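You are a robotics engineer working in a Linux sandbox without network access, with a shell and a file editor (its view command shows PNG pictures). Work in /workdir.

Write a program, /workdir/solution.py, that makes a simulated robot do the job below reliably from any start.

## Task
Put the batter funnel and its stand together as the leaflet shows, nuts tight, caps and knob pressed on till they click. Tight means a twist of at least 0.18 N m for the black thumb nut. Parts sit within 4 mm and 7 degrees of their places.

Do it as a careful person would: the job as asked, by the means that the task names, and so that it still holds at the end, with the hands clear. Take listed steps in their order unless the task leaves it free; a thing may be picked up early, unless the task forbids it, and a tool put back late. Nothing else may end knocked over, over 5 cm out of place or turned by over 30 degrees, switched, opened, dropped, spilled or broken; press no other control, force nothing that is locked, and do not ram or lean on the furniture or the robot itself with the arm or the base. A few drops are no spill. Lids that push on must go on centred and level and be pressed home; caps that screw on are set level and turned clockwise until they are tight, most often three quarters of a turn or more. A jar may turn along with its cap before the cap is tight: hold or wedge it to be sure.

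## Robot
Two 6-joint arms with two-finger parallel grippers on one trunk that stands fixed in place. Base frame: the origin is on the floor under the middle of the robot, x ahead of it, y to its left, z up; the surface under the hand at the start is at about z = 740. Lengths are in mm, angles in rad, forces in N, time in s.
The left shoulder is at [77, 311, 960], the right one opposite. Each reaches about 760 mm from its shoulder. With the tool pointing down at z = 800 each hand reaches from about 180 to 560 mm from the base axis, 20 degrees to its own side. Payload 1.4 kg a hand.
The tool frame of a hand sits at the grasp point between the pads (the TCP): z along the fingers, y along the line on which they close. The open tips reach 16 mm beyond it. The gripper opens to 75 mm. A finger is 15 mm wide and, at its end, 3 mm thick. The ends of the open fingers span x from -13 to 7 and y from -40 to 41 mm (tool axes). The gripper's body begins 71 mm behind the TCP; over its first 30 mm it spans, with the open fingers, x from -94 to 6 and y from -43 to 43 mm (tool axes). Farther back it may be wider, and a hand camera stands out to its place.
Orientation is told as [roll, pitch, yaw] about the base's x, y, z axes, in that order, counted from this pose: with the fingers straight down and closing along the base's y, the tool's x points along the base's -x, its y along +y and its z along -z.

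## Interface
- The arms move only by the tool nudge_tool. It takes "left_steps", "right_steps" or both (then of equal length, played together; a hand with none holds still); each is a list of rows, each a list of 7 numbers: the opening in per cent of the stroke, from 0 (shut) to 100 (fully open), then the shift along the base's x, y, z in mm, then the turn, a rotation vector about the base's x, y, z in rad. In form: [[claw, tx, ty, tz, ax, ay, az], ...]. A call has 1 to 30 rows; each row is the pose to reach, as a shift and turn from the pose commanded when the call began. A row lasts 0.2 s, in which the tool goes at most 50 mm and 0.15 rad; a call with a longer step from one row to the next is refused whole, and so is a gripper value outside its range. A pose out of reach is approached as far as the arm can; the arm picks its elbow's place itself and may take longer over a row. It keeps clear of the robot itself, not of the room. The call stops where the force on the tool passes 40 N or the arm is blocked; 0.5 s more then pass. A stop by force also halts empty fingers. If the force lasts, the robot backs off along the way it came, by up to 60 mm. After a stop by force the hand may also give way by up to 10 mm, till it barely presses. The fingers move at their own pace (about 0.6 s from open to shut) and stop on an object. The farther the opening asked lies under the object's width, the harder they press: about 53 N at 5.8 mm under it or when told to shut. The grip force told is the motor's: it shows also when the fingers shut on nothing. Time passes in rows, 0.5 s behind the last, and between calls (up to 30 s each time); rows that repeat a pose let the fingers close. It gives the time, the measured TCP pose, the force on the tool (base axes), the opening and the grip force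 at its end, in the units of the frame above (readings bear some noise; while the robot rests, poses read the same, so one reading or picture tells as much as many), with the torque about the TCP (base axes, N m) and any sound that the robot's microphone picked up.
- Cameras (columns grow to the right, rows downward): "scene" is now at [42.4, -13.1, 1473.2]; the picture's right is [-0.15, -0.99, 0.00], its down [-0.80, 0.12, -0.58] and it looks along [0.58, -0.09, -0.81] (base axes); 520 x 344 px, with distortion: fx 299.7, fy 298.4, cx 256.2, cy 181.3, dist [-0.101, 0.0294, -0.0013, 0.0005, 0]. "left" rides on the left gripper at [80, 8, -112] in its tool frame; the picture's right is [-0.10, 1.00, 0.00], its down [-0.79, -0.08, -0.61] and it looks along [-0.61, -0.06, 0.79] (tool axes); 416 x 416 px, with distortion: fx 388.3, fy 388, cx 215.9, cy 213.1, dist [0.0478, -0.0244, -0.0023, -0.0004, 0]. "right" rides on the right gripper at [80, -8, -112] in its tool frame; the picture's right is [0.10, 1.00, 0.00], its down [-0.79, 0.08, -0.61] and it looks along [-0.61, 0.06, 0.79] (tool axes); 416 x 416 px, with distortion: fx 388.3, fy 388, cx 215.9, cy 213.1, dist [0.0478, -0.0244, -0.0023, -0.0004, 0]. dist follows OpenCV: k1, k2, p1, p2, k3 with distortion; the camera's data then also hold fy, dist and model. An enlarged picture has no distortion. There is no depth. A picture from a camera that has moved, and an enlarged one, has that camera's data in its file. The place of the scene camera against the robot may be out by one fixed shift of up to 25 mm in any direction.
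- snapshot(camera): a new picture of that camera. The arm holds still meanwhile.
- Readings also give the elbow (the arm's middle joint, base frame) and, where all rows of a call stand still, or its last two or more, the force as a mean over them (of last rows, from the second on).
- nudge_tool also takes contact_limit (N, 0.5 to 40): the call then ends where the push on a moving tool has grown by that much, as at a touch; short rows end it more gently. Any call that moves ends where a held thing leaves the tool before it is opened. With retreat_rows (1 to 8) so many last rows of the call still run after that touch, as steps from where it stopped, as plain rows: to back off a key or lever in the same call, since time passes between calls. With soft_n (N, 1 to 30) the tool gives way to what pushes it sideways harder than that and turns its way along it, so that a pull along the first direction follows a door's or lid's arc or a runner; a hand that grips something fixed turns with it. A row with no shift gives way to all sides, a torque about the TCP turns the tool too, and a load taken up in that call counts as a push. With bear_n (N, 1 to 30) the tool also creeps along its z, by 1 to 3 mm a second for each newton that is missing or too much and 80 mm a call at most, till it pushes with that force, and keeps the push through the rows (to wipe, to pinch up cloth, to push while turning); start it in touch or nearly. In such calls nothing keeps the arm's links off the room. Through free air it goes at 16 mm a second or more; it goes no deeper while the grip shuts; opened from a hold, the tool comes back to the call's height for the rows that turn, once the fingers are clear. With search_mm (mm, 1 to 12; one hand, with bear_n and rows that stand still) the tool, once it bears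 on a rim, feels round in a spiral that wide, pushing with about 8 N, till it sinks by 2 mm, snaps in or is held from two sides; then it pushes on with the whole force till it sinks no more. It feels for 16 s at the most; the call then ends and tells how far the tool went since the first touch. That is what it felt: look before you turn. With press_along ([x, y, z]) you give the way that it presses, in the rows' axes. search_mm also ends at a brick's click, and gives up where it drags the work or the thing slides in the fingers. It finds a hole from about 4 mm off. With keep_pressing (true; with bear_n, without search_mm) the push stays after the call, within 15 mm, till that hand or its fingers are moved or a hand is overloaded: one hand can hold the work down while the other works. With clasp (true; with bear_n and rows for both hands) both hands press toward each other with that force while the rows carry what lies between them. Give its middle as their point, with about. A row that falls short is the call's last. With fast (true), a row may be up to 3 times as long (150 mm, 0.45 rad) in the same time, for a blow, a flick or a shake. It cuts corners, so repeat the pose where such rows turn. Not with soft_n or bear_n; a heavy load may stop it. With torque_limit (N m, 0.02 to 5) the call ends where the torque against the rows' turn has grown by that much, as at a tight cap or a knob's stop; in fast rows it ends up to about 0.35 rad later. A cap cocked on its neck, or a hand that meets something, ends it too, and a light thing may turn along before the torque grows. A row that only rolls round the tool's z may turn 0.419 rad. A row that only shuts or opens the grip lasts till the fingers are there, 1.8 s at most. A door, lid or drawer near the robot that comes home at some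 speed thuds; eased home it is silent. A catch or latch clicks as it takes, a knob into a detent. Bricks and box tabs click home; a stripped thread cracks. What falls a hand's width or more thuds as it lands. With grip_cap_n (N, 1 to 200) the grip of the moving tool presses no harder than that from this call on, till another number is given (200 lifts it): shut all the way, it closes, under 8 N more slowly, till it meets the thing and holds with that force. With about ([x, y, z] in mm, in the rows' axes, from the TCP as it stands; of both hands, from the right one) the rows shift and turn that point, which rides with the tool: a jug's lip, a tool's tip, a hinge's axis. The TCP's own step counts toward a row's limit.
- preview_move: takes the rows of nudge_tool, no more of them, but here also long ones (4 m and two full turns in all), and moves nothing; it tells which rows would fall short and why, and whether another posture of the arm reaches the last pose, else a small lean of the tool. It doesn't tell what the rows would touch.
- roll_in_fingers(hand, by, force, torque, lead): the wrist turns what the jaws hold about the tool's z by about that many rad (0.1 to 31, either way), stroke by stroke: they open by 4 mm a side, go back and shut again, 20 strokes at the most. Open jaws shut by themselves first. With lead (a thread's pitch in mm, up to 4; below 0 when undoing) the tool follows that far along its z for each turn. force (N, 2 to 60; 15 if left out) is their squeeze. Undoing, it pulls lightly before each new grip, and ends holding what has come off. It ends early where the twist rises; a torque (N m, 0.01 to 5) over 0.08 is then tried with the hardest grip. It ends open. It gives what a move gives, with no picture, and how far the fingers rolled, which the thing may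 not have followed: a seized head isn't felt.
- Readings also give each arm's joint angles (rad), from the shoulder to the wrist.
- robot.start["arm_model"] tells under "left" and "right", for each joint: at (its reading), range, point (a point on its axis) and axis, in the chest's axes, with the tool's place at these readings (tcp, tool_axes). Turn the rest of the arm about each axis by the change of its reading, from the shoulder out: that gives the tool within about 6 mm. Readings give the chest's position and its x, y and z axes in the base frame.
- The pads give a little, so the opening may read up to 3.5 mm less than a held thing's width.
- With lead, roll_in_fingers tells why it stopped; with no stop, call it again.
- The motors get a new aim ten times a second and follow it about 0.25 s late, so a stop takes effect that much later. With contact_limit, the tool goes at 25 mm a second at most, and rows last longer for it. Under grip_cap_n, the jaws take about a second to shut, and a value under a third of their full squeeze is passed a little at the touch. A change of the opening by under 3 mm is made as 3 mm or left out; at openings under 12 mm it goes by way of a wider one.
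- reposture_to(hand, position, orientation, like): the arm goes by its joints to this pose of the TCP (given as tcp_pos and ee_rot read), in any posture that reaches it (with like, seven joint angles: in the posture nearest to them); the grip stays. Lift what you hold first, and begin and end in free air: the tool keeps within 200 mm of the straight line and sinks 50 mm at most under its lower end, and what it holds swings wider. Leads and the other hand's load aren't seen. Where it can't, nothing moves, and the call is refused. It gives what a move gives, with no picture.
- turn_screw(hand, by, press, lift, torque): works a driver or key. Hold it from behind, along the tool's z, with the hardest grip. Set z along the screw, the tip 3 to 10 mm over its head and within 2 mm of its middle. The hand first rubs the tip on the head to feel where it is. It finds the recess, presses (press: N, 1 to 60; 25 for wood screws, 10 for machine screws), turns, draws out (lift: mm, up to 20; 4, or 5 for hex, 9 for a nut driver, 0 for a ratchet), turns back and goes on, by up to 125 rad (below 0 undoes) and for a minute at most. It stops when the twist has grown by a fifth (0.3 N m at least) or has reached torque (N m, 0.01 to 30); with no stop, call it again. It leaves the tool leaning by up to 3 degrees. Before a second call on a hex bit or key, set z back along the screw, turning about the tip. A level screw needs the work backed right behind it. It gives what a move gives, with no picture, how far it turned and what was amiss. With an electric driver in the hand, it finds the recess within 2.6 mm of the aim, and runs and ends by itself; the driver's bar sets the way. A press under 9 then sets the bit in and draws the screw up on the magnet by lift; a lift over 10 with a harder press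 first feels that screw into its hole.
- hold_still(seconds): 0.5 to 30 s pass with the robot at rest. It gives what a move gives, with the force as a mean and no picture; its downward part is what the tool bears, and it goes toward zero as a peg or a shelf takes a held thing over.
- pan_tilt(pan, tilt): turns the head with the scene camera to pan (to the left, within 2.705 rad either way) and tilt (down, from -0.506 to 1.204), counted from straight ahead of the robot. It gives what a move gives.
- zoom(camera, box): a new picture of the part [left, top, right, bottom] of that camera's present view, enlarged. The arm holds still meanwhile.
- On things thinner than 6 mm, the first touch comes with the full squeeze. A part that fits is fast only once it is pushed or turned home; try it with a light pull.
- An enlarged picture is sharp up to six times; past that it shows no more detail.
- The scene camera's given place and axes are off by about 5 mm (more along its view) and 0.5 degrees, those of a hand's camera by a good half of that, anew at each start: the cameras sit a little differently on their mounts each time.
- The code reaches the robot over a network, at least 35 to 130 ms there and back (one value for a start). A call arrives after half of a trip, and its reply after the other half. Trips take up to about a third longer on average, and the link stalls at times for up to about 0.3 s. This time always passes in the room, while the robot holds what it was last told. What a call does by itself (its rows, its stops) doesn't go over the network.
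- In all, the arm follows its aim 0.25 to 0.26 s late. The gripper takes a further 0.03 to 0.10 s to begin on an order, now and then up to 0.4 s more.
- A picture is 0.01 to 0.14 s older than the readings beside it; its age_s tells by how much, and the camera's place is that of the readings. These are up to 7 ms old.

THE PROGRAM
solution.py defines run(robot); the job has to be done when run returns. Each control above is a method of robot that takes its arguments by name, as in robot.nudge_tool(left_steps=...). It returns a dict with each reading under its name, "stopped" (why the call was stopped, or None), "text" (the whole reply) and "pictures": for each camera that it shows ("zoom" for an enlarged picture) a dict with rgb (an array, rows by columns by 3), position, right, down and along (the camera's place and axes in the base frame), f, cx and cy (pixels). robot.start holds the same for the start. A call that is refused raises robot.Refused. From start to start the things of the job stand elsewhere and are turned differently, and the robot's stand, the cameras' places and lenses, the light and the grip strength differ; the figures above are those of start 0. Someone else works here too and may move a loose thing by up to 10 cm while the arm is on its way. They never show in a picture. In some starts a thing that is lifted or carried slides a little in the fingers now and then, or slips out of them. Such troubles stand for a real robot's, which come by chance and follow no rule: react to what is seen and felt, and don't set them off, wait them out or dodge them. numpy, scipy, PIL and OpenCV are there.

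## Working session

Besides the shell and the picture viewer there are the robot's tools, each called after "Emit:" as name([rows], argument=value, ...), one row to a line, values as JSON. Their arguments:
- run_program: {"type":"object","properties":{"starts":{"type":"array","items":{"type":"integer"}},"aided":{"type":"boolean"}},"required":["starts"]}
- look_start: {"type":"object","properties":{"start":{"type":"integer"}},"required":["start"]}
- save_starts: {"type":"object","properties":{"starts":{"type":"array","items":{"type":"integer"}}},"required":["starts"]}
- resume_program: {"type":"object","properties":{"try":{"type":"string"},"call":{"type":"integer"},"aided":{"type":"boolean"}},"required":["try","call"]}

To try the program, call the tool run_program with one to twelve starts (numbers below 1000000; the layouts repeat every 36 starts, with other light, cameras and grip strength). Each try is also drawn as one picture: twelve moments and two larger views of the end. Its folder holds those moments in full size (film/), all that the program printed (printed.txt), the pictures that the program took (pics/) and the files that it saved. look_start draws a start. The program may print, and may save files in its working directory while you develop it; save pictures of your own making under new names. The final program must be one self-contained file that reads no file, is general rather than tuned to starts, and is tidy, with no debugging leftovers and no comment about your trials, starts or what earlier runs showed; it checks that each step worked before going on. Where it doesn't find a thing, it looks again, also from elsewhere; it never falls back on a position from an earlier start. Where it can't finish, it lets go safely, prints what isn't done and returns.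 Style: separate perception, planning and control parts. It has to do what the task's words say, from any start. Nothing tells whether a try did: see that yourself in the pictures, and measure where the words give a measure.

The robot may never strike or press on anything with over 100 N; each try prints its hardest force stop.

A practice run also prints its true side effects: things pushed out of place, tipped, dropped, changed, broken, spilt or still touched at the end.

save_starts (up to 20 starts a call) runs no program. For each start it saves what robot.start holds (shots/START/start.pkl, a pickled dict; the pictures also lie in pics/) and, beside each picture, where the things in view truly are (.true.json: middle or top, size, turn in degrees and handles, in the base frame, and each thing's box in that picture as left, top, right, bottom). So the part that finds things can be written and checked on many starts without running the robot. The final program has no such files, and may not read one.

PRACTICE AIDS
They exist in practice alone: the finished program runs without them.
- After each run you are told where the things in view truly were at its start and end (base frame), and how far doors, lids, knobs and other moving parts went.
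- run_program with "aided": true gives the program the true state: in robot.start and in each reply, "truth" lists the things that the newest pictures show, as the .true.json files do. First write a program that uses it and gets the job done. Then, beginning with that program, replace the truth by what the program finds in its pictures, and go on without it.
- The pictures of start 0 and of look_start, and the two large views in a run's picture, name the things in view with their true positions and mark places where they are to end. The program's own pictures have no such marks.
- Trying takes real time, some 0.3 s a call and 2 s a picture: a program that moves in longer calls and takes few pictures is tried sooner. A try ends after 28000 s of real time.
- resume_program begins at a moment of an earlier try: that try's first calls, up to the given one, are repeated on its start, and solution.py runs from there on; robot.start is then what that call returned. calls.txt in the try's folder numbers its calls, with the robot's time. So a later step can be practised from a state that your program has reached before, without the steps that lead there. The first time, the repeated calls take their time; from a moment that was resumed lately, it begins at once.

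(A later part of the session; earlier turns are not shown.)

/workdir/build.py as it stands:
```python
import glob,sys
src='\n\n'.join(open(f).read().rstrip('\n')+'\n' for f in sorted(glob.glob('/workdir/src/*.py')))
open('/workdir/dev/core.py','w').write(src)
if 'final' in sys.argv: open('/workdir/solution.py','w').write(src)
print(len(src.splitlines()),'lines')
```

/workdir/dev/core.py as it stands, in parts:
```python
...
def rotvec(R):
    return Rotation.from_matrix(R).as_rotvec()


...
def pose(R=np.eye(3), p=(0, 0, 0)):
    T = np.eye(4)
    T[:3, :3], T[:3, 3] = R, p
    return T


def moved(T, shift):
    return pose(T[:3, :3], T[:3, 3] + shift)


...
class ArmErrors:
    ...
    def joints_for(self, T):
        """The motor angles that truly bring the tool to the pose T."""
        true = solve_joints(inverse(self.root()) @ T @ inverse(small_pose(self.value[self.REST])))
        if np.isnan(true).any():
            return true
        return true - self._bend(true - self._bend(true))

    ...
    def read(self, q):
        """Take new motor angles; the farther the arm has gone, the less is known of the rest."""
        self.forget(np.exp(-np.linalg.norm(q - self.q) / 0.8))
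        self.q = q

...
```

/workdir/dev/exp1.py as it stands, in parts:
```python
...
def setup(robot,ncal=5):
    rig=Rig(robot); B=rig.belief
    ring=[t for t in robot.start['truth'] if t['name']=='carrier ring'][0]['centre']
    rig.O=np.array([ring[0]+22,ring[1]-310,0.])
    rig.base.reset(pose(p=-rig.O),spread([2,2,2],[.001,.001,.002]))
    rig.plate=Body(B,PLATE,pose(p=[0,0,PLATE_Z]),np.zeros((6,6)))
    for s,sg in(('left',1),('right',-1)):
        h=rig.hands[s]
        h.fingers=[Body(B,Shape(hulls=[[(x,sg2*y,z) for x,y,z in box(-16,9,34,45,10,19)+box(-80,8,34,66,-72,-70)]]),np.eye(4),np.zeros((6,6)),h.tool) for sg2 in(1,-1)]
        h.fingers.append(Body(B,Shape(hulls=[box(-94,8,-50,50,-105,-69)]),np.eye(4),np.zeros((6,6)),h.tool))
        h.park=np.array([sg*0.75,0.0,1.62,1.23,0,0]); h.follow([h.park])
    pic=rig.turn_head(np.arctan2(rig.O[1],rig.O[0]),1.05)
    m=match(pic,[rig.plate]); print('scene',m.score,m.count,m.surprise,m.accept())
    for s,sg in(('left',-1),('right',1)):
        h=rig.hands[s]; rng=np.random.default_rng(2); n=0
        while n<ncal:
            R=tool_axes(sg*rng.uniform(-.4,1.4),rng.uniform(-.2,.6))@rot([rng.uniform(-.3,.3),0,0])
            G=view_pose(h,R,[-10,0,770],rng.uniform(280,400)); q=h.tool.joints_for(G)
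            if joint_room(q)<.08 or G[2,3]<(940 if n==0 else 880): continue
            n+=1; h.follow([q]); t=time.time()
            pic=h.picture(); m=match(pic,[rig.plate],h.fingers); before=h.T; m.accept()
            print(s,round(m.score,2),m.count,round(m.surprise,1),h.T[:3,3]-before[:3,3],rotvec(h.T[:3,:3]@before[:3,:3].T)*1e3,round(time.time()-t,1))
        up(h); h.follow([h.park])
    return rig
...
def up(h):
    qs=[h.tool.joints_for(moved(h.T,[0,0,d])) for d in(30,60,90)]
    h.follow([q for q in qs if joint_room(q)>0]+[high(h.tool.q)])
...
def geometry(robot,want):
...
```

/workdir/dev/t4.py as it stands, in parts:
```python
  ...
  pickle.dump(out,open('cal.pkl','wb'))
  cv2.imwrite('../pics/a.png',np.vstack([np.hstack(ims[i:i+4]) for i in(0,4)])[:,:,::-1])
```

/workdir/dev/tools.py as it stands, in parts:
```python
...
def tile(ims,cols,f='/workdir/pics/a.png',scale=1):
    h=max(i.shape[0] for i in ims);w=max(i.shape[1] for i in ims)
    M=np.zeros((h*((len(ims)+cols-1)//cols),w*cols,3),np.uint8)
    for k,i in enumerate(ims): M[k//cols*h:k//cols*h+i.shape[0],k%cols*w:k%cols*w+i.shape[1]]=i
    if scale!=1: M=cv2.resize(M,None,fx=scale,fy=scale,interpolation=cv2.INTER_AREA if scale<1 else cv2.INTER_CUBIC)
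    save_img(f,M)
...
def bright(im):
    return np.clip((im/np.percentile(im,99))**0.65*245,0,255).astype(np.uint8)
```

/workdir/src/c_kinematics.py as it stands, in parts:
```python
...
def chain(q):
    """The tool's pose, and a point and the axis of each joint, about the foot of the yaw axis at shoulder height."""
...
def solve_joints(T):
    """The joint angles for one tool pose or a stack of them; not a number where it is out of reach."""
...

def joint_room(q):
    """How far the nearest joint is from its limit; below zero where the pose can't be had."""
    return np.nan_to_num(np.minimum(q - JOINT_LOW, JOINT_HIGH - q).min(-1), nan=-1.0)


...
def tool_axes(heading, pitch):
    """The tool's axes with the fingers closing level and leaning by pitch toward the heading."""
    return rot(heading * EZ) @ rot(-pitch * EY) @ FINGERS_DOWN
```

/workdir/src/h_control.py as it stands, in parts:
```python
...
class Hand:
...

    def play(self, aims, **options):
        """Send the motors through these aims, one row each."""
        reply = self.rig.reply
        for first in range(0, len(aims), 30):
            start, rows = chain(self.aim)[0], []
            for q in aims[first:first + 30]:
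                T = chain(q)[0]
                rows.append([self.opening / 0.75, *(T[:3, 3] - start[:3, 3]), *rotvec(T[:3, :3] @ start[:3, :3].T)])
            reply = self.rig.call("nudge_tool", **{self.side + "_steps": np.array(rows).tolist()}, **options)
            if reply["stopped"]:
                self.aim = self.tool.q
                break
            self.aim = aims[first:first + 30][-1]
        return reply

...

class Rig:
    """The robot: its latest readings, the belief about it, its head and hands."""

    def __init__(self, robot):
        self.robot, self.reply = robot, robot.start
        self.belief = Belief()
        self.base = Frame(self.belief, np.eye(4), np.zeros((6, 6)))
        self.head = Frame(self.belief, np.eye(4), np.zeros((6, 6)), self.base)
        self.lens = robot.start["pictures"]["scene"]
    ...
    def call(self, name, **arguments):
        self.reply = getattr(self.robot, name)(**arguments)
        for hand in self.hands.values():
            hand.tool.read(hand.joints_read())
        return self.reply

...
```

Emit:
run_program(starts=[0,1,2,15], aided=true)

```text
start 0: the program crashed; ended at 77 s after 53 calls; force stops 0; side effects: none; picture: runs/006_start0/film.png
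truly, at the start (base frame, mm): stand leg middle [560.0, 355.0, 828.0], turned -90.0 degrees; stand leg middle [560.0, 297.0, 828.0], turned -90.0 degrees; stand leg middle [560.0, 239.0, 828.0], turned -90.0 degrees; drip cup middle [490.0, 120.0, 763.0], turned -157.0 degrees; narrow nozzle middle [533.0, -229.0, 763.0], turned 108.0 degrees; wide nozzle middle [362.0, -195.0, 763.0], turned 40.0 degrees; carrier ring middle [413.0, 280.0, 785.0], turned -90.0 degrees; steel batter funnel middle [503.0, -379.0, 815.0], turned 81.0 degrees; valve rod middle [550.0, -185.0, 832.0], turned -90.0 degrees; valve spring middle [472.0, -229.0, 765.0], turned -170.0 degrees; valve bridge middle [390.0, -340.0, 765.0], turned -90.0 degrees; leg cap middle [613.0, 283.0, 747.0], turned -24.0 degrees; leg cap middle [278.0, -149.0, 759.0], turned 98.0 degrees; leg cap middle [330.0, 128.0, 759.0], turned -122.0 degrees; black thumb nut middle [320.0, -300.0, 759.0], turned -90.0 degrees; black thumb nut middle [323.0, -413.0, 759.0], turned -42.0 degrees
truly, at the end (base frame, mm): stand leg middle [560.0, 355.0, 828.0], turned -90.0 degrees; stand leg middle [560.0, 297.0, 828.0], turned -90.0 degrees; stand leg middle [560.0, 239.0, 828.0], turned -90.0 degrees; drip cup middle [490.0, 120.0, 763.0], turned -157.0 degrees; narrow nozzle middle [533.0, -229.0, 763.0], turned 108.0 degrees; wide nozzle middle [362.0, -195.0, 763.0], turned 40.0 degrees; carrier ring middle [413.0, 280.0, 785.0], turned -90.0 degrees; steel batter funnel middle [503.0, -379.0, 815.0], turned 81.0 degrees; valve rod middle [550.0, -185.0, 832.0], turned -90.0 degrees; valve spring middle [472.0, -229.0, 765.0], turned -170.0 degrees; valve bridge middle [390.0, -340.0, 765.0], turned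 -90.0 degrees; leg cap middle [613.0, 283.0, 747.0], turned -24.0 degrees; leg cap middle [278.0, -149.0, 759.0], turned 98.0 degrees; leg cap middle [330.0, 128.0, 759.0], turned -122.0 degrees; black thumb nut middle [320.0, -300.0, 759.0], turned -90.0 degrees; black thumb nut middle [323.0, -413.0, 759.0], turned -42.0 degrees
scene 0.75107294 233 0.8854054902622882 True
left 0.89 505 1.8 [-0.68 -6.99  3.1 ] [-41.   -26.47  65.86] 0.6
left 0.85 483 2.4 [-1.95  1.01 -0.79] [-3.58  8.52 -2.56] 0.7
left 0.86 541 4.4 [-4.18 -1.69 -0.33] [-0.46 -0.42 -4.59] 0.5
left 0.87 532 3.5 [ 0.27  0.67 -0.87] [ 0.79 -1.77  3.13] 0.5
left 0.9 464 2.6 [-0.52 -1.86 -0.96] [ 2.37 -1.36 -1.4 ] 0.7
right 0.91 468 1.4 [11.71 -3.12 -2.48] [-48.22 -13.7   -5.58] 0.6
right 0.84 492 3.2 [ 0.39 -3.13  0.69] [-9.19  6.72  3.88] 0.8
right 0.78 458 1.3 [-0.01 -0.62  1.22] [ 0.45 -3.45 -0.05] 0.5
right 0.86 554 2.8 [-3.76 -0.6  -0.16] [5.36 6.54 2.52] 0.9
right 0.88 493 1.7 [-0.2  -0.65  0.1 ] [-1.52  1.28 -0.84] 0.6
none stand leg -0.35
Traceback (most recent call last):
  File "solution.py", line 6, in run
    geometry(robot,(lambda t:True) if first else (lambda t:t['tilt']>0))
    ~~~~~~~~^^^^^^^^^^^^^^^^^^^^^^^^^^^^^^^^^^^^^^^^^^^^^^^^^^^^^^^^^^^^
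  File "/workdir/dev/exp1.py", line 57, in geometry
    up(h); h.follow([high(q),q]); h.play([h.aim])
    ~~^^^
  File "/workdir/dev/exp1.py", line 33, in up
    h.follow([q for q in qs if joint_room(q)>0]+[high(h.tool.q)])
    ~~~~~~~~^^^^^^^^^^^^^^^^^^^^^^^^^^^^^^^^^^^^^^^^^^^^^^^^^^^^^
  File "/workdir/dev/core.py", line 759, in follow
    return self.play(aims, **options)
           ~~~~~~~~~^^^^^^^^^^^^^^^^^
  File "/workdir/dev/core.py", line 740, in play
    reply = self.rig.call("nudge_tool", **{self.side + "_steps": np.array(rows).tolist()}, **options)
  File "/workdir/dev/core.py", line 774, in call
    self.reply = getattr(self.robot, name)(**arguments)
                 ~~~~~~~~~~~~~~~~~~~~~~~~~^^^^^^^^^^^^^
Refused: row 1 steps farther than a row can; nothing moved

start 1: the program crashed; ended at 55 s after 37 calls; force stops 0; side effects: none; picture: runs/006_start1/film.png
truly, at the start (base frame, mm): stand leg middle [560.0, 305.0, 828.0], turned -90.0 degrees; stand leg middle [560.0, 247.0, 828.0], turned -90.0 degrees; stand leg middle [560.0, 189.0, 828.0], turned -90.0 degrees; drip cup middle [542.0, 86.0, 763.0], turned -11.0 degrees; narrow nozzle middle [366.0, -285.0, 763.0], turned 127.0 degrees; wide nozzle middle [279.0, -171.0, 763.0], turned -148.0 degrees; carrier ring middle [413.0, 230.0, 785.0], turned -90.0 degrees; steel batter funnel middle [507.0, -479.0, 815.0], turned -90.0 degrees; valve rod middle [550.0, -235.0, 832.0], turned -90.0 degrees; valve spring middle [310.0, -279.0, 765.0], turned -24.0 degrees; valve bridge middle [398.0, -456.0, 760.0], turned 88.0 degrees; leg cap middle [241.0, -99.0, 747.0], turned 104.0 degrees; leg cap middle [231.0, 122.0, 749.0], turned 108.0 degrees; leg cap middle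 [475.0, 76.0, 759.0], turned 70.0 degrees; black thumb nut middle [320.0, -350.0, 759.0], turned -90.0 degrees; black thumb nut middle [336.0, -481.0, 759.0], turned 104.0 degrees
truly, at the end (base frame, mm): stand leg middle [560.0, 305.0, 828.0], turned -90.0 degrees; stand leg middle [560.0, 247.0, 828.0], turned -90.0 degrees; stand leg middle [560.0, 189.0, 828.0], turned -90.0 degrees; drip cup middle [542.0, 86.0, 763.0], turned -11.0 degrees; narrow nozzle middle [366.0, -285.0, 763.0], turned 127.0 degrees; wide nozzle middle [279.0, -171.0, 763.0], turned -148.0 degrees; carrier ring middle [413.0, 230.0, 785.0], turned -90.0 degrees; steel batter funnel middle [507.0, -479.0, 815.0], turned -90.0 degrees; valve rod middle [550.0, -235.0, 832.0], turned -90.0 degrees; valve spring middle [310.0, -279.0, 765.0], turned -24.0 degrees; valve bridge middle [398.0, -456.0, 760.0], turned 88.0 degrees; leg cap middle [241.0, -99.0, 747.0], turned 104.0 degrees; leg cap middle [231.0, 122.0, 749.0], turned 108.0 degrees; leg cap middle [475.0, 76.0, 759.0], turned 70.0 degrees; black thumb nut middle [320.0, -350.0, 759.0], turned -90.0 degrees; black thumb nut middle [336.0, -481.0, 759.0], turned 104.0 degrees
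scene 0.7837838 222 1.4832020428352282 True
left 0.81 474 1.3 [ 3.98  6.27 -3.67] [56.66  2.37 -3.2 ] 0.7
left 0.83 487 2.5 [ 2.69  1.7  -1.53] [-3.55  5.77 -0.47] 0.8
left 0.84 556 3.8 [-4.    0.48 -1.11] [ 1.88 -0.84 -3.45] 0.5
left 0.83 542 2.2 [ 0.1  -0.42  1.03] [-0.71 -0.35 -2.33] 0.6
left 0.88 456 2.3 [ 0.16 -3.13 -0.53] [ 3.06 -0.58  0.25] 0.7
right 0.9 457 1.5 [-5.21 12.25  2.91] [ 52.41 -17.4   31.66] 0.6
right 0.86 493 2.0 [-1.78 -1.91  1.44] [-0.93 -4.16  2.2 ] 0.7
right 0.87 537 2.3 [-0.91  2.73  0.92] [ 5.33 -6.13  5.47] 0.9
right 0.89 498 2.1 [ 0.25 -0.12  0.92] [-0.01  0.28 -2.8 ] 0.8
right 0.86 490 1.8 [-1.26 -0.1  -0.04] [-1.77 -0.62  0.28] 0.8
Traceback (most recent call last):
  File "solution.py", line 6, in run
    geometry(robot,(lambda t:True) if first else (lambda t:t['tilt']>0))
    ~~~~~~~~^^^^^^^^^^^^^^^^^^^^^^^^^^^^^^^^^^^^^^^^^^^^^^^^^^^^^^^^^^^^
  File "/workdir/dev/exp1.py", line 57, in geometry
    up(h); h.follow([high(q),q]); h.play([h.aim])
    ~~^^^
  File "/workdir/dev/exp1.py", line 33, in up
    h.follow([q for q in qs if joint_room(q)>0]+[high(h.tool.q)])
    ~~~~~~~~^^^^^^^^^^^^^^^^^^^^^^^^^^^^^^^^^^^^^^^^^^^^^^^^^^^^^
  File "/workdir/dev/core.py", line 759, in follow
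    return self.play(aims, **options)
           ~~~~~~~~~^^^^^^^^^^^^^^^^^
  File "/workdir/dev/core.py", line 740, in play
    reply = self.rig.call("nudge_tool", **{self.side + "_steps": np.array(rows).tolist()}, **options)
  File "/workdir/dev/core.py", line 774, in call
    self.reply = getattr(self.robot, name)(**arguments)
                 ~~~~~~~~~~~~~~~~~~~~~~~~~^^^^^^^^^^^^^
Refused: row 1 steps farther than a row can; nothing moved

start 2: the program ran to its end; ended at 71 s after 44 calls; force stops 0; side effects: none; picture: runs/006_start2/film.png
truly, at the start (base frame, mm): stand leg middle [610.0, 455.0, 828.0], turned -90.0 degrees; stand leg middle [610.0, 397.0, 828.0], turned -90.0 degrees; stand leg middle [610.0, 339.0, 828.0], turned -90.0 degrees; drip cup middle [617.0, 256.0, 763.0], turned -105.0 degrees; narrow nozzle middle [426.0, -101.0, 763.0], turned -95.0 degrees; wide nozzle middle [511.0, -120.0, 763.0], turned -138.0 degrees; carrier ring middle [463.0, 380.0, 785.0], turned -90.0 degrees; steel batter funnel middle [555.0, -240.0, 815.0], turned -90.0 degrees; valve rod middle [600.0, -85.0, 832.0], turned -90.0 degrees; valve spring middle [339.0, 31.0, 765.0], turned 74.0 degrees; valve bridge middle [440.0, -240.0, 765.0], turned -90.0 degrees; leg cap middle [338.0, 314.0, 759.0], turned 26.0 degrees; leg cap middle [479.0, 265.0, 759.0], turned -17.0 degrees; leg cap middle [328.0, 371.0, 759.0], turned 28.0 degrees; black thumb nut middle [370.0, -200.0, 759.0], turned -90.0 degrees; black thumb nut middle [486.0, -372.0, 753.0], turned 0.0 degrees
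truly, at the end (base frame, mm): stand leg middle [610.0, 455.0, 828.0], turned -90.0 degrees; stand leg middle [610.0, 397.0, 828.0], turned -90.0 degrees; stand leg middle [610.0, 339.0, 828.0], turned -90.0 degrees; drip cup middle [617.0, 256.0, 763.0], turned -105.0 degrees; narrow nozzle middle [426.0, -101.0, 763.0], turned -95.0 degrees; wide nozzle middle [511.0, -120.0, 763.0], turned -138.0 degrees; carrier ring middle [463.0, 380.0, 785.0], turned -90.0 degrees; steel batter funnel middle [555.0, -240.0, 815.0], turned -90.0 degrees; valve rod middle [600.0, -85.0, 832.0], turned -90.0 degrees; valve spring middle [339.0, 31.0, 765.0], turned 74.0 degrees; valve bridge middle [440.0, -240.0, 765.0], turned -90.0 degrees; leg cap middle [338.0, 314.0, 759.0], turned 26.0 degrees; leg cap middle [479.0, 265.0, 759.0], turned -17.0 degrees; leg cap middle [328.0, 371.0, 759.0], turned 28.0 degrees; black thumb nut middle [370.0, -200.0, 759.0], turned -90.0 degrees; black thumb nut middle [486.0, -372.0, 753.0], turned 0.0 degrees
scene 0.7676372 203 1.1867348567171476 True
left 0.91 510 1.2 [ 0.21 -3.93  3.28] [-17.55 -27.92  37.83] 0.7
left 0.84 478 2.3 [-1.35  1.82 -2.83] [ 3.77 10.02 -4.68] 0.6
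left 0.89 546 2.5 [-3.09  0.65 -1.09] [-1.92 -1.74 -2.79] 0.7
left 0.89 527 3.4 [-0.67  1.05 -1.25] [1.18 3.58 3.24] 0.5
left 0.93 461 2.8 [ 0.15  0.47 -2.11] [ 0.82  0.13 -0.12] 0.6
right 0.83 481 1.5 [-6.73 -6.53  5.8 ] [-33.76 -31.51   1.  ] 0.8
right 0.87 524 2.9 [4.21 3.39 1.08] [-0.18 -6.89  1.46] 0.5
right 0.92 468 2.6 [ 2.02  0.4  -0.9 ] [-5.82  1.07 -3.96] 0.7
right 0.89 603 2.9 [ 0.03 -0.18 -3.28] [-3.86  3.54  2.  ] 0.5
right 0.9 475 2.4 [-0.62 -1.12 -0.13] [-0.99  1.98 -2.43] 0.8

start 15: the program crashed; ended at 56 s after 39 calls; force stops 0; side effects: none; picture: runs/006_start15/film.png
truly, at the start (base frame, mm): stand leg middle [510.0, 255.0, 828.0], turned -90.0 degrees; stand leg middle [510.0, 197.0, 828.0], turned -90.0 degrees; stand leg middle [510.0, 139.0, 828.0], turned -90.0 degrees; drip cup middle [490.0, 72.0, 763.0], turned 17.0 degrees; narrow nozzle middle [190.0, -440.0, 749.0], turned 48.0 degrees; wide nozzle middle [190.0, -108.0, 749.0], turned -99.0 degrees; carrier ring middle [363.0, 180.0, 785.0], turned -90.0 degrees; steel batter funnel middle [500.0, -452.0, 815.0], turned -42.0 degrees; valve rod middle [500.0, -285.0, 832.0], turned -90.0 degrees; valve spring middle [196.0, -222.0, 746.0], turned 71.0 degrees; valve bridge middle [340.0, -440.0, 765.0], turned -90.0 degrees; leg cap middle [243.0, -76.0, 759.0], turned 83.0 degrees; leg cap middle [248.0, 145.0, 759.0], turned -39.0 degrees; black thumb nut middle [285.0, -402.0, 759.0], turned -84.0 degrees; black thumb nut middle [291.0, -558.0, 759.0], turned -64.0 degrees; valve knob middle [454.0, -304.0, 763.0], turned 133.0 degrees
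truly, at the end (base frame, mm): stand leg middle [510.0, 255.0, 828.0], turned -90.0 degrees; stand leg middle [510.0, 197.0, 828.0], turned -90.0 degrees; stand leg middle [510.0, 139.0, 828.0], turned -90.0 degrees; drip cup middle [490.0, 72.0, 763.0], turned 17.0 degrees; narrow nozzle middle [190.0, -440.0, 749.0], turned 48.0 degrees; wide nozzle middle [190.0, -108.0, 749.0], turned -99.0 degrees; carrier ring middle [363.0, 180.0, 785.0], turned -90.0 degrees; steel batter funnel middle [500.0, -452.0, 815.0], turned -42.0 degrees; valve rod middle [500.0, -285.0, 832.0], turned -90.0 degrees; valve spring middle [196.0, -222.0, 746.0], turned 71.0 degrees; valve bridge middle [340.0, -440.0, 765.0], turned -90.0 degrees; leg cap middle [243.0, -76.0, 759.0], turned 83.0 degrees; leg cap middle [248.0, 145.0, 759.0], turned -39.0 degrees; black thumb nut middle [285.0, -402.0, 759.0], turned -84.0 degrees; black thumb nut middle [291.0, -558.0, 759.0], turned -64.0 degrees; valve knob middle [454.0, -304.0, 763.0], turned 133.0 degrees
scene 0.8147444 222 1.1202812997386657 True
left 0.83 482 1.3 [ 1.9  10.13 -4.92] [ 18.22  40.06 -11.55] 0.7
left 0.66 492 2.3 [ 2.73  2.15 -0.12] [6.21 6.01 0.44] 0.7
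left 0.87 557 2.3 [-1.55 -1.74 -0.19] [-1.06  0.59 -2.86] 0.5
left 0.87 551 3.3 [ 0.7  -0.51 -0.32] [-2.88 -0.   -2.08] 0.6
left 0.9 469 2.9 [-0.79 -3.56  0.17] [-0.35 -0.42  0.03] 0.7
right 0.9 474 0.7 [-4.32  2.76  6.75] [ 0.58 -8.85  2.12] 0.6
right 0.66 487 2.2 [-0.85 -1.7  -4.83] [-7.85  3.    1.44] 0.6
right 0.77 452 2.1 [ 3.25 -2.01  0.54] [-0.02 -0.19 -2.82] 0.8
right 0.87 551 1.6 [1.91 0.41 0.83] [0.1  2.5  1.88] 0.6
right 0.88 494 1.6 [-0.2  -0.4   0.23] [-0.28  0.81 -1.69] 0.7
Traceback (most recent call last):
  File "solution.py", line 6, in run
    geometry(robot,(lambda t:True) if first else (lambda t:t['tilt']>0))
    ~~~~~~~~^^^^^^^^^^^^^^^^^^^^^^^^^^^^^^^^^^^^^^^^^^^^^^^^^^^^^^^^^^^^
  File "/workdir/dev/exp1.py", line 57, in geometry
    up(h); h.follow([high(q),q]); h.play([h.aim])
    ~~^^^
  File "/workdir/dev/exp1.py", line 33, in up
    h.follow([q for q in qs if joint_room(q)>0]+[high(h.tool.q)])
    ~~~~~~~~^^^^^^^^^^^^^^^^^^^^^^^^^^^^^^^^^^^^^^^^^^^^^^^^^^^^^
  File "/workdir/dev/core.py", line 759, in follow
    return self.play(aims, **options)
           ~~~~~~~~~^^^^^^^^^^^^^^^^^
  File "/workdir/dev/core.py", line 740, in play
    reply = self.rig.call("nudge_tool", **{self.side + "_steps": np.array(rows).tolist()}, **options)
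  File "/workdir/dev/core.py", line 774, in call
    self.reply = getattr(self.robot, name)(**arguments)
                 ~~~~~~~~~~~~~~~~~~~~~~~~~^^^^^^^^^^^^^
Refused: row 1 steps farther than a row can; nothing moved
```

```bash
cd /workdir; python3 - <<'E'
s=open('src/h_control.py').read()
a=s.index('    def play(');b=s.index('class Rig')
s=s[:a]+'''    def play(self, aims, step=46.0, **options):
        """Send the motors through these aims, in rows of at most this length."""
        rows, last = [], self.aim
        for q in aims:
            count = int(np.ceil(travel(last, q) / step + 1e-6))
            rows += [last + (q - last) * (k + 1) / count for k in range(count)]
            last = q
        for first in range(0, len(rows), 30):
            start, batch = chain(self.aim)[0], rows[first:first + 30]
            steps = [[self.opening / 0.75, *(T[:3, 3] - start[:3, 3]), *rotvec(T[:3, :3] @ start[:3, :3].T)]
                     for T in (chain(q)[0] for q in batch)]
            reply = self.rig.call("nudge_tool", **{self.side + "_steps": np.array(steps).tolist()}, **options)
            self.aim = self.tool.q if reply["stopped"] else batch[-1]
            if reply["stopped"]:
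                break
        return reply

    def follow(self, path, step=46.0, **options):
        """Go through these motor angles, leading each joint by its friction."""
        aims, last, lead = [], self.tool.q, self.aim - self.tool.q
        for q in path:
            lead = np.where(q - last > 0.0006, self.slack[1], np.where(q - last < -0.0006, self.slack[0], lead))
            aims.append(q + lead)
            last = q
        return self.play(aims, step, **options)


'''+s[b:]
open('src/h_control.py','w').write(s)
s=open('src/c_kinematics.py').read()
s=s.replace('def joint_room','''def travel(a, b):
    """The length of the joints' way from a to b at its fastest stretch, a turn of 1 rad counting as 335 mm."""
    poses = [chain(a + share * (b - a))[0] for share in np.linspace(0, 1, 5)]
    return 4 * max(max(np.linalg.norm(B[:3, 3] - A[:3, 3]), 335 * np.linalg.norm(rotvec(B[:3, :3] @ A[:3, :3].T)))
                   for A, B in zip(poses, poses[1:]))


def joint_room''')
open('src/c_kinematics.py','w').write(s)
s=open('dev/exp1.py').read()
s=s.replace("            print(s,round(m.score,2)","            if m.score<.6: print(s,round(m.score,2)")
s+='''
def mechanics(robot):
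    rig=setup(robot,4); h=rig.hands['right']; log=[]
    def note(tag,goal=None):
        r=rig.reply; log.append(dict(tag=tag,q=h.tool.q.copy(),aim=h.aim.copy(),T=h.T,F=np.array(r['right_wrist_force']),M=np.array(r['right_ft_torque']),stopped=r['stopped'],text=r['text'],goal=goal,t=r['time_s'],w=h.width))
    h.opening=0
    rng=np.random.default_rng(0)
    for pitch,P in((0,[-75,-60,766]),(.7,[40,-65,766])):
        G=pose(tool_axes(.5,pitch),P); up(h); h.follow([h.tool.joints_for(moved(G,[0,0,120])),h.tool.joints_for(moved(G,[0,0,70]))])
        for k in range(8):
            q=h.tool.joints_for(moved(G,[0,0,70]+rng.uniform(-1,1,3)*(6 if k%2 else 2)))
            h.follow([q]); note('fine0',q)
            for i in range(2):
                e=q-h.tool.q; h.play([h.aim+e]); note('fine%d'%(i+1),q)
        h.follow([h.tool.joints_for(moved(G,[0,0,z])) for z in(40,26)]); note('above')
        h.follow([h.tool.joints_for(moved(G,[0,0,z])) for z in range(24,-12,-2)],contact_limit=6); note('touch')
        h.play([h.aim]); note('still')
        for k in range(8):
            T=chain(h.aim)[0]; h.play([solve_joints(moved(T,[0,0,-4]))]*2); note('push')
            if rig.reply['stopped']: break
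        h.follow([h.tool.joints_for(moved(G,[0,0,z])) for z in(30,60)]); note('up')
        h.follow([h.tool.joints_for(moved(G,[0,0,22]))]); note('above')
        h.play([h.aim]*8,bear_n=15,press_along=[0,0,-1]); note('bear')
        h.play([h.aim]); note('still')
        h.follow([h.tool.joints_for(moved(G,[0,0,z])) for z in(50,80)]); note('up')
    pickle.dump(log,open('mech.pkl','wb'))
'''
open('dev/exp1.py','w').write(s)
E
python3 build.py; cat > solution.py <<'E'
import sys
sys.path.insert(0,'/workdir/dev')
from exp1 import *
def run(robot):
    caps=[t['centre'][0] for t in robot.start['truth'] if t['name']=='leg cap']
    if 593 in caps: return mechanics(robot)
    geometry(robot,(lambda t:True) if 613 in caps else (lambda t:t['tilt']>0))
E
```

```text
795 lines
```

Emit:
run_program(starts=[0,1,6,15], aided=true)

```text
start 0: the program ran to its end; ended at 360 s after 270 calls; force stops 1, the hardest at 112 N; side effects: none; picture: runs/007_start0/film.png
truly, at the start (base frame, mm): stand leg middle [560.0, 355.0, 828.0], turned -90.0 degrees; stand leg middle [560.0, 297.0, 828.0], turned -90.0 degrees; stand leg middle [560.0, 239.0, 828.0], turned -90.0 degrees; drip cup middle [490.0, 120.0, 763.0], turned -157.0 degrees; narrow nozzle middle [533.0, -229.0, 763.0], turned 108.0 degrees; wide nozzle middle [362.0, -195.0, 763.0], turned 40.0 degrees; carrier ring middle [413.0, 280.0, 785.0], turned -90.0 degrees; steel batter funnel middle [503.0, -379.0, 815.0], turned 81.0 degrees; valve rod middle [550.0, -185.0, 832.0], turned -90.0 degrees; valve spring middle [472.0, -229.0, 765.0], turned -170.0 degrees; valve bridge middle [390.0, -340.0, 765.0], turned -90.0 degrees; leg cap middle [613.0, 283.0, 747.0], turned -24.0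 degrees; leg cap middle [278.0, -149.0, 759.0], turned 98.0 degrees; leg cap middle [330.0, 128.0, 759.0], turned -122.0 degrees; black thumb nut middle [320.0, -300.0, 759.0], turned -90.0 degrees; black thumb nut middle [323.0, -413.0, 759.0], turned -42.0 degrees
truly, at the end (base frame, mm): stand leg middle [560.0, 355.0, 828.0], turned -90.0 degrees; stand leg middle [560.0, 297.0, 828.0], turned -90.0 degrees; stand leg middle [560.0, 239.0, 828.0], turned -90.0 degrees; drip cup middle [490.0, 120.0, 763.0], turned -157.0 degrees; narrow nozzle middle [533.0, -229.0, 763.0], turned 107.0 degrees; wide nozzle middle [362.0, -195.0, 763.0], turned 40.0 degrees; carrier ring middle [414.0, 280.0, 785.0], turned -90.0 degrees; steel batter funnel middle [586.0, -372.0, 787.0], turned 90.0 degrees; valve rod middle [550.0, -185.0, 832.0], turned -90.0 degrees; valve spring middle [472.0, -229.0, 765.0], turned -170.0 degrees; valve bridge middle [451.0, -340.0, 765.0], turned -91.0 degrees; leg cap middle [278.0, -149.0, 759.0], turned 98.0 degrees; leg cap middle [330.0, 128.0, 759.0], turned -122.0 degrees; black thumb nut middle [320.0, -300.0, 759.0], turned -90.0 degrees; black thumb nut middle [323.0, -413.0, 759.0], turned -42.0 degrees; valve knob middle [252.0, 49.0, 753.0], turned -94.0 degrees
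scene 0.7452007 233 0.8605719093580952 True
none stand leg -0.35
none leg cap -0.35
none leg cap 0.15
none legtop -0.35
none legfoot -0.35
none steel batter funnel -0.35
none valve rod -0.35
none rodtop -0.35
0.36791977267351283
0.4556746235476219
0.38910437533610187
0.46021581636296305
0.3681561928494399
0.4548190934820726
0.39163370330294356
0.46028952475913965

start 1: the program ran to its end; ended at 103 s after 68 calls; force stops 0; side effects: none; picture: runs/007_start1/film.png
truly, at the start (base frame, mm): stand leg middle [560.0, 305.0, 828.0], turned -90.0 degrees; stand leg middle [560.0, 247.0, 828.0], turned -90.0 degrees; stand leg middle [560.0, 189.0, 828.0], turned -90.0 degrees; drip cup middle [542.0, 86.0, 763.0], turned -11.0 degrees; narrow nozzle middle [366.0, -285.0, 763.0], turned 127.0 degrees; wide nozzle middle [279.0, -171.0, 763.0], turned -148.0 degrees; carrier ring middle [413.0, 230.0, 785.0], turned -90.0 degrees; steel batter funnel middle [507.0, -479.0, 815.0], turned -90.0 degrees; valve rod middle [550.0, -235.0, 832.0], turned -90.0 degrees; valve spring middle [310.0, -279.0, 765.0], turned -24.0 degrees; valve bridge middle [398.0, -456.0, 760.0], turned 88.0 degrees; leg cap middle [241.0, -99.0, 747.0], turned 104.0 degrees; leg cap middle [231.0, 122.0, 749.0], turned 108.0 degrees; leg cap middle [475.0, 76.0, 759.0], turned 70.0 degrees; black thumb nut middle [320.0, -350.0, 759.0], turned -90.0 degrees; black thumb nut middle [336.0, -481.0, 759.0], turned 104.0 degrees
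truly, at the end (base frame, mm): stand leg middle [560.0, 305.0, 828.0], turned -90.0 degrees; stand leg middle [560.0, 247.0, 828.0], turned -90.0 degrees; stand leg middle [560.0, 189.0, 828.0], turned -90.0 degrees; drip cup middle [542.0, 86.0, 763.0], turned -11.0 degrees; narrow nozzle middle [366.0, -285.0, 763.0], turned 127.0 degrees; wide nozzle middle [279.0, -171.0, 763.0], turned -148.0 degrees; carrier ring middle [413.0, 230.0, 785.0], turned -90.0 degrees; steel batter funnel middle [507.0, -479.0, 815.0], turned -90.0 degrees; valve rod middle [550.0, -235.0, 832.0], turned -90.0 degrees; valve spring middle [310.0, -279.0, 765.0], turned -24.0 degrees; valve bridge middle [398.0, -456.0, 760.0], turned 88.0 degrees; leg cap middle [241.0, -99.0, 747.0], turned 104.0 degrees; leg cap middle [231.0, 122.0, 749.0], turned 108.0 degrees; leg cap middle [475.0, 76.0, 759.0], turned 70.0 degrees; black thumb nut middle [320.0, -350.0, 759.0], turned -90.0 degrees; black thumb nut middle [336.0, -481.0, 759.0], turned 104.0 degrees
scene 0.7792793 222 1.4824408848841042 True

start 6: the program ran to its end; ended at 117 s after 108 calls; force stops 1, the hardest at 40 N; side effects: none; picture: runs/007_start6/film.png
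truly, at the start (base frame, mm): stand leg middle [560.0, 239.0, 828.0], turned -90.0 degrees; drip cup middle [505.0, 140.0, 763.0], turned -90.0 degrees; narrow nozzle middle [320.0, -175.0, 763.0], turned -90.0 degrees; wide nozzle middle [353.0, -221.0, 763.0], turned -176.0 degrees; carrier ring middle [413.0, 280.0, 785.0], turned -90.0 degrees; steel batter funnel middle [500.0, -390.0, 815.0], turned 79.0 degrees; valve rod middle [550.0, -185.0, 832.0], turned -90.0 degrees; valve spring middle [261.0, -419.0, 746.0], turned -94.0 degrees; valve bridge middle [390.0, -340.0, 765.0], turned -90.0 degrees; leg cap middle [261.0, 42.0, 749.0], turned 88.0 degrees; leg cap middle [239.0, 209.0, 747.0], turned -157.0 degrees; leg cap middle [593.0, 122.0, 759.0], turned -62.0 degrees; black thumb nut middle [320.0, -300.0, 759.0], turned -90.0 degrees; black thumb nut middle [282.0, -384.0, 759.0], turned 9.0 degrees; valve knob middle [279.0, -128.0, 763.0], turned -19.0 degrees; enamel foot plate middle [422.0, -30.0, 771.0], turned -90.0 degrees
truly, at the end (base frame, mm): stand leg middle [560.0, 355.0, 828.0], turned -90.0 degrees; stand leg middle [560.0, 297.0, 828.0], turned -90.0 degrees; stand leg middle [560.0, 239.0, 828.0], turned -90.0 degrees; drip cup middle [505.0, 140.0, 763.0], turned -90.0 degrees; narrow nozzle middle [320.0, -175.0, 763.0], turned -90.0 degrees; wide nozzle middle [353.0, -221.0, 763.0], turned -176.0 degrees; carrier ring middle [414.0, 280.0, 785.0], turned -90.0 degrees; steel batter funnel middle [500.0, -390.0, 815.0], turned 79.0 degrees; valve rod middle [550.0, -185.0, 832.0], turned -90.0 degrees; valve spring middle [261.0, -419.0, 746.0], turned -94.0 degrees; valve bridge middle [390.0, -340.0, 765.0], turned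 -90.0 degrees; leg cap middle [261.0, 42.0, 749.0], turned 88.0 degrees; leg cap middle [239.0, 209.0, 747.0], turned -157.0 degrees; leg cap middle [593.0, 122.0, 759.0], turned -62.0 degrees; black thumb nut middle [320.0, -300.0, 759.0], turned -90.0 degrees; black thumb nut middle [282.0, -384.0, 759.0], turned 9.0 degrees
scene 0.7745096 205 0.802506639264274 True

start 15: the program crashed; ended at 66 s after 53 calls; force stops 0; side effects: none; picture: runs/007_start15/film.png
truly, at the start (base frame, mm): stand leg middle [510.0, 255.0, 828.0], turned -90.0 degrees; stand leg middle [510.0, 197.0, 828.0], turned -90.0 degrees; stand leg middle [510.0, 139.0, 828.0], turned -90.0 degrees; drip cup middle [490.0, 72.0, 763.0], turned 17.0 degrees; narrow nozzle middle [190.0, -440.0, 749.0], turned 48.0 degrees; wide nozzle middle [190.0, -108.0, 749.0], turned -99.0 degrees; carrier ring middle [363.0, 180.0, 785.0], turned -90.0 degrees; steel batter funnel middle [500.0, -452.0, 815.0], turned -42.0 degrees; valve rod middle [500.0, -285.0, 832.0], turned -90.0 degrees; valve spring middle [196.0, -222.0, 746.0], turned 71.0 degrees; valve bridge middle [340.0, -440.0, 765.0], turned -90.0 degrees; leg cap middle [243.0, -76.0, 759.0], turned 83.0 degrees; leg cap middle [248.0, 145.0, 759.0], turned -39.0 degrees; black thumb nut middle [285.0, -402.0, 759.0], turned -84.0 degrees; black thumb nut middle [291.0, -558.0, 759.0], turned -64.0 degrees; valve knob middle [454.0, -304.0, 763.0], turned 133.0 degrees
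truly, at the end (base frame, mm): stand leg middle [510.0, 255.0, 828.0], turned -90.0 degrees; stand leg middle [510.0, 197.0, 828.0], turned -90.0 degrees; stand leg middle [510.0, 139.0, 828.0], turned -90.0 degrees; drip cup middle [490.0, 72.0, 763.0], turned 17.0 degrees; narrow nozzle middle [190.0, -440.0, 749.0], turned 48.0 degrees; wide nozzle middle [190.0, -108.0, 749.0], turned -99.0 degrees; carrier ring middle [363.0, 180.0, 785.0], turned -90.0 degrees; steel batter funnel middle [500.0, -452.0, 815.0], turned -42.0 degrees; valve rod middle [500.0, -285.0, 832.0], turned -90.0 degrees; valve spring middle [196.0, -222.0, 746.0], turned 71.0 degrees; valve bridge middle [340.0, -440.0, 765.0], turned -90.0 degrees; leg cap middle [243.0, -76.0, 759.0], turned 83.0 degrees; leg cap middle [248.0, 145.0, 759.0], turned -39.0 degrees; black thumb nut middle [285.0, -402.0, 759.0], turned -84.0 degrees; black thumb nut middle [291.0, -558.0, 759.0], turned -64.0 degrees; valve knob middle [454.0, -304.0, 763.0], turned 133.0 degrees
scene 0.82117456 224 1.095702309812832 True
Traceback (most recent call last):
  File "solution.py", line 7, in run
    geometry(robot,(lambda t:True) if 613 in caps else (lambda t:t['tilt']>0))
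    ~~~~~~~~^^^^^^^^^^^^^^^^^^^^^^^^^^^^^^^^^^^^^^^^^^^^^^^^^^^^^^^^^^^^^^^^^^
  File "/workdir/dev/exp1.py", line 58, in geometry
    pic=zoom_on(h,P,size*1.45); out.append((name,P,t,freeze(pic)))
  File "/workdir/dev/exp1.py", line 37, in zoom_on
    return h.picture(np.r_[u-w/2,u+w/2])
           ~~~~~~~~~^^^^^^^^^^^^^^^^^^^^
  File "/workdir/dev/core.py", line 730, in picture
    data = self.rig.photograph(self.side, box)
  File "/workdir/dev/core.py", line 786, in photograph
    return self.robot.zoom(camera=camera, box=[int(v) for v in box])["pictures"]["zoom"]
                                               ~~~^^^
ValueError: cannot convert float NaN to integer
```

```bash
cd /workdir/dev; cat > v1.py <<'E'
from tools import *
import sys
G=pickle.load(open('../runs/007_start0/geo.pkl','rb'))
print([(i,g[0]) for i,g in enumerate(G)])
def im(g):
    a=bright(g[3]['rgb']); 
    return cv2.resize(np.ascontiguousarray(a[::-1,::-1]) if a.shape[0]==a.shape[1] else a,(300,300*a.shape[0]//a.shape[1]),interpolation=cv2.INTER_AREA)
ims=[cv2.putText(im(g),str(i),(4,16),0,.6,(255,255,0),2) for i,g in enumerate(G)]
tile(ims[:24],6,'../pics/a.png'); tile(ims[24:48],6,'../pics/b.png'); tile(ims[48:],6,'../pics/c.png')
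E
python3 v1.py
```

```text
[(0, 'stand leg'), (1, 'stand leg'), (2, 'drip cup'), (3, 'drip cup'), (4, 'drip cup'), (5, 'carrier ring'), (6, 'carrier ring'), (7, 'carrier ring'), (8, 'leg cap'), (9, 'socket'), (10, 'socket'), (11, 'socket'), (12, 'knob'), (13, 'knob'), (14, 'knob'), (15, 'legtop'), (16, 'legtop'), (17, 'legfoot'), (18, 'legfoot'), (19, 'stud'), (20, 'stud'), (21, 'stud'), (22, 'narrow nozzle'), (23, 'narrow nozzle'), (24, 'narrow nozzle'), (25, 'wide nozzle'), (26, 'wide nozzle'), (27, 'wide nozzle'), (28, 'steel batter funnel'), (29, 'steel batter funnel'), (30, 'valve rod'), (31, 'valve rod'), (32, 'valve spring'), (33, 'valve spring'), (34, 'valve spring'), (35, 'valve bridge'), (36, 'valve bridge'), (37, 'valve bridge'), (38, 'black thumb nut'), (39, 'black thumb nut'), (40, 'black thumb nut'), (41, 'peg'), (42, 'peg'), (43, 'peg'), (44, 'rodtop'), (45, 'rodtop'), (46, 'rodfoot'), (47, 'rodfoot'), (48, 'rodfoot'), (49, 'hand'), (50, 'hand'), (51, 'hand'), (52, 'hand'), (53, 'hand'), (54, 'hand'), (55, 'hand'), (56, 'hand'), (57, 'own'), (58, 'hand'), (59, 'hand'), (60, 'hand'), (61, 'hand'), (62, 'hand'), (63, 'hand'), (64, 'hand'), (65, 'hand'), (66, 'own')]
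```

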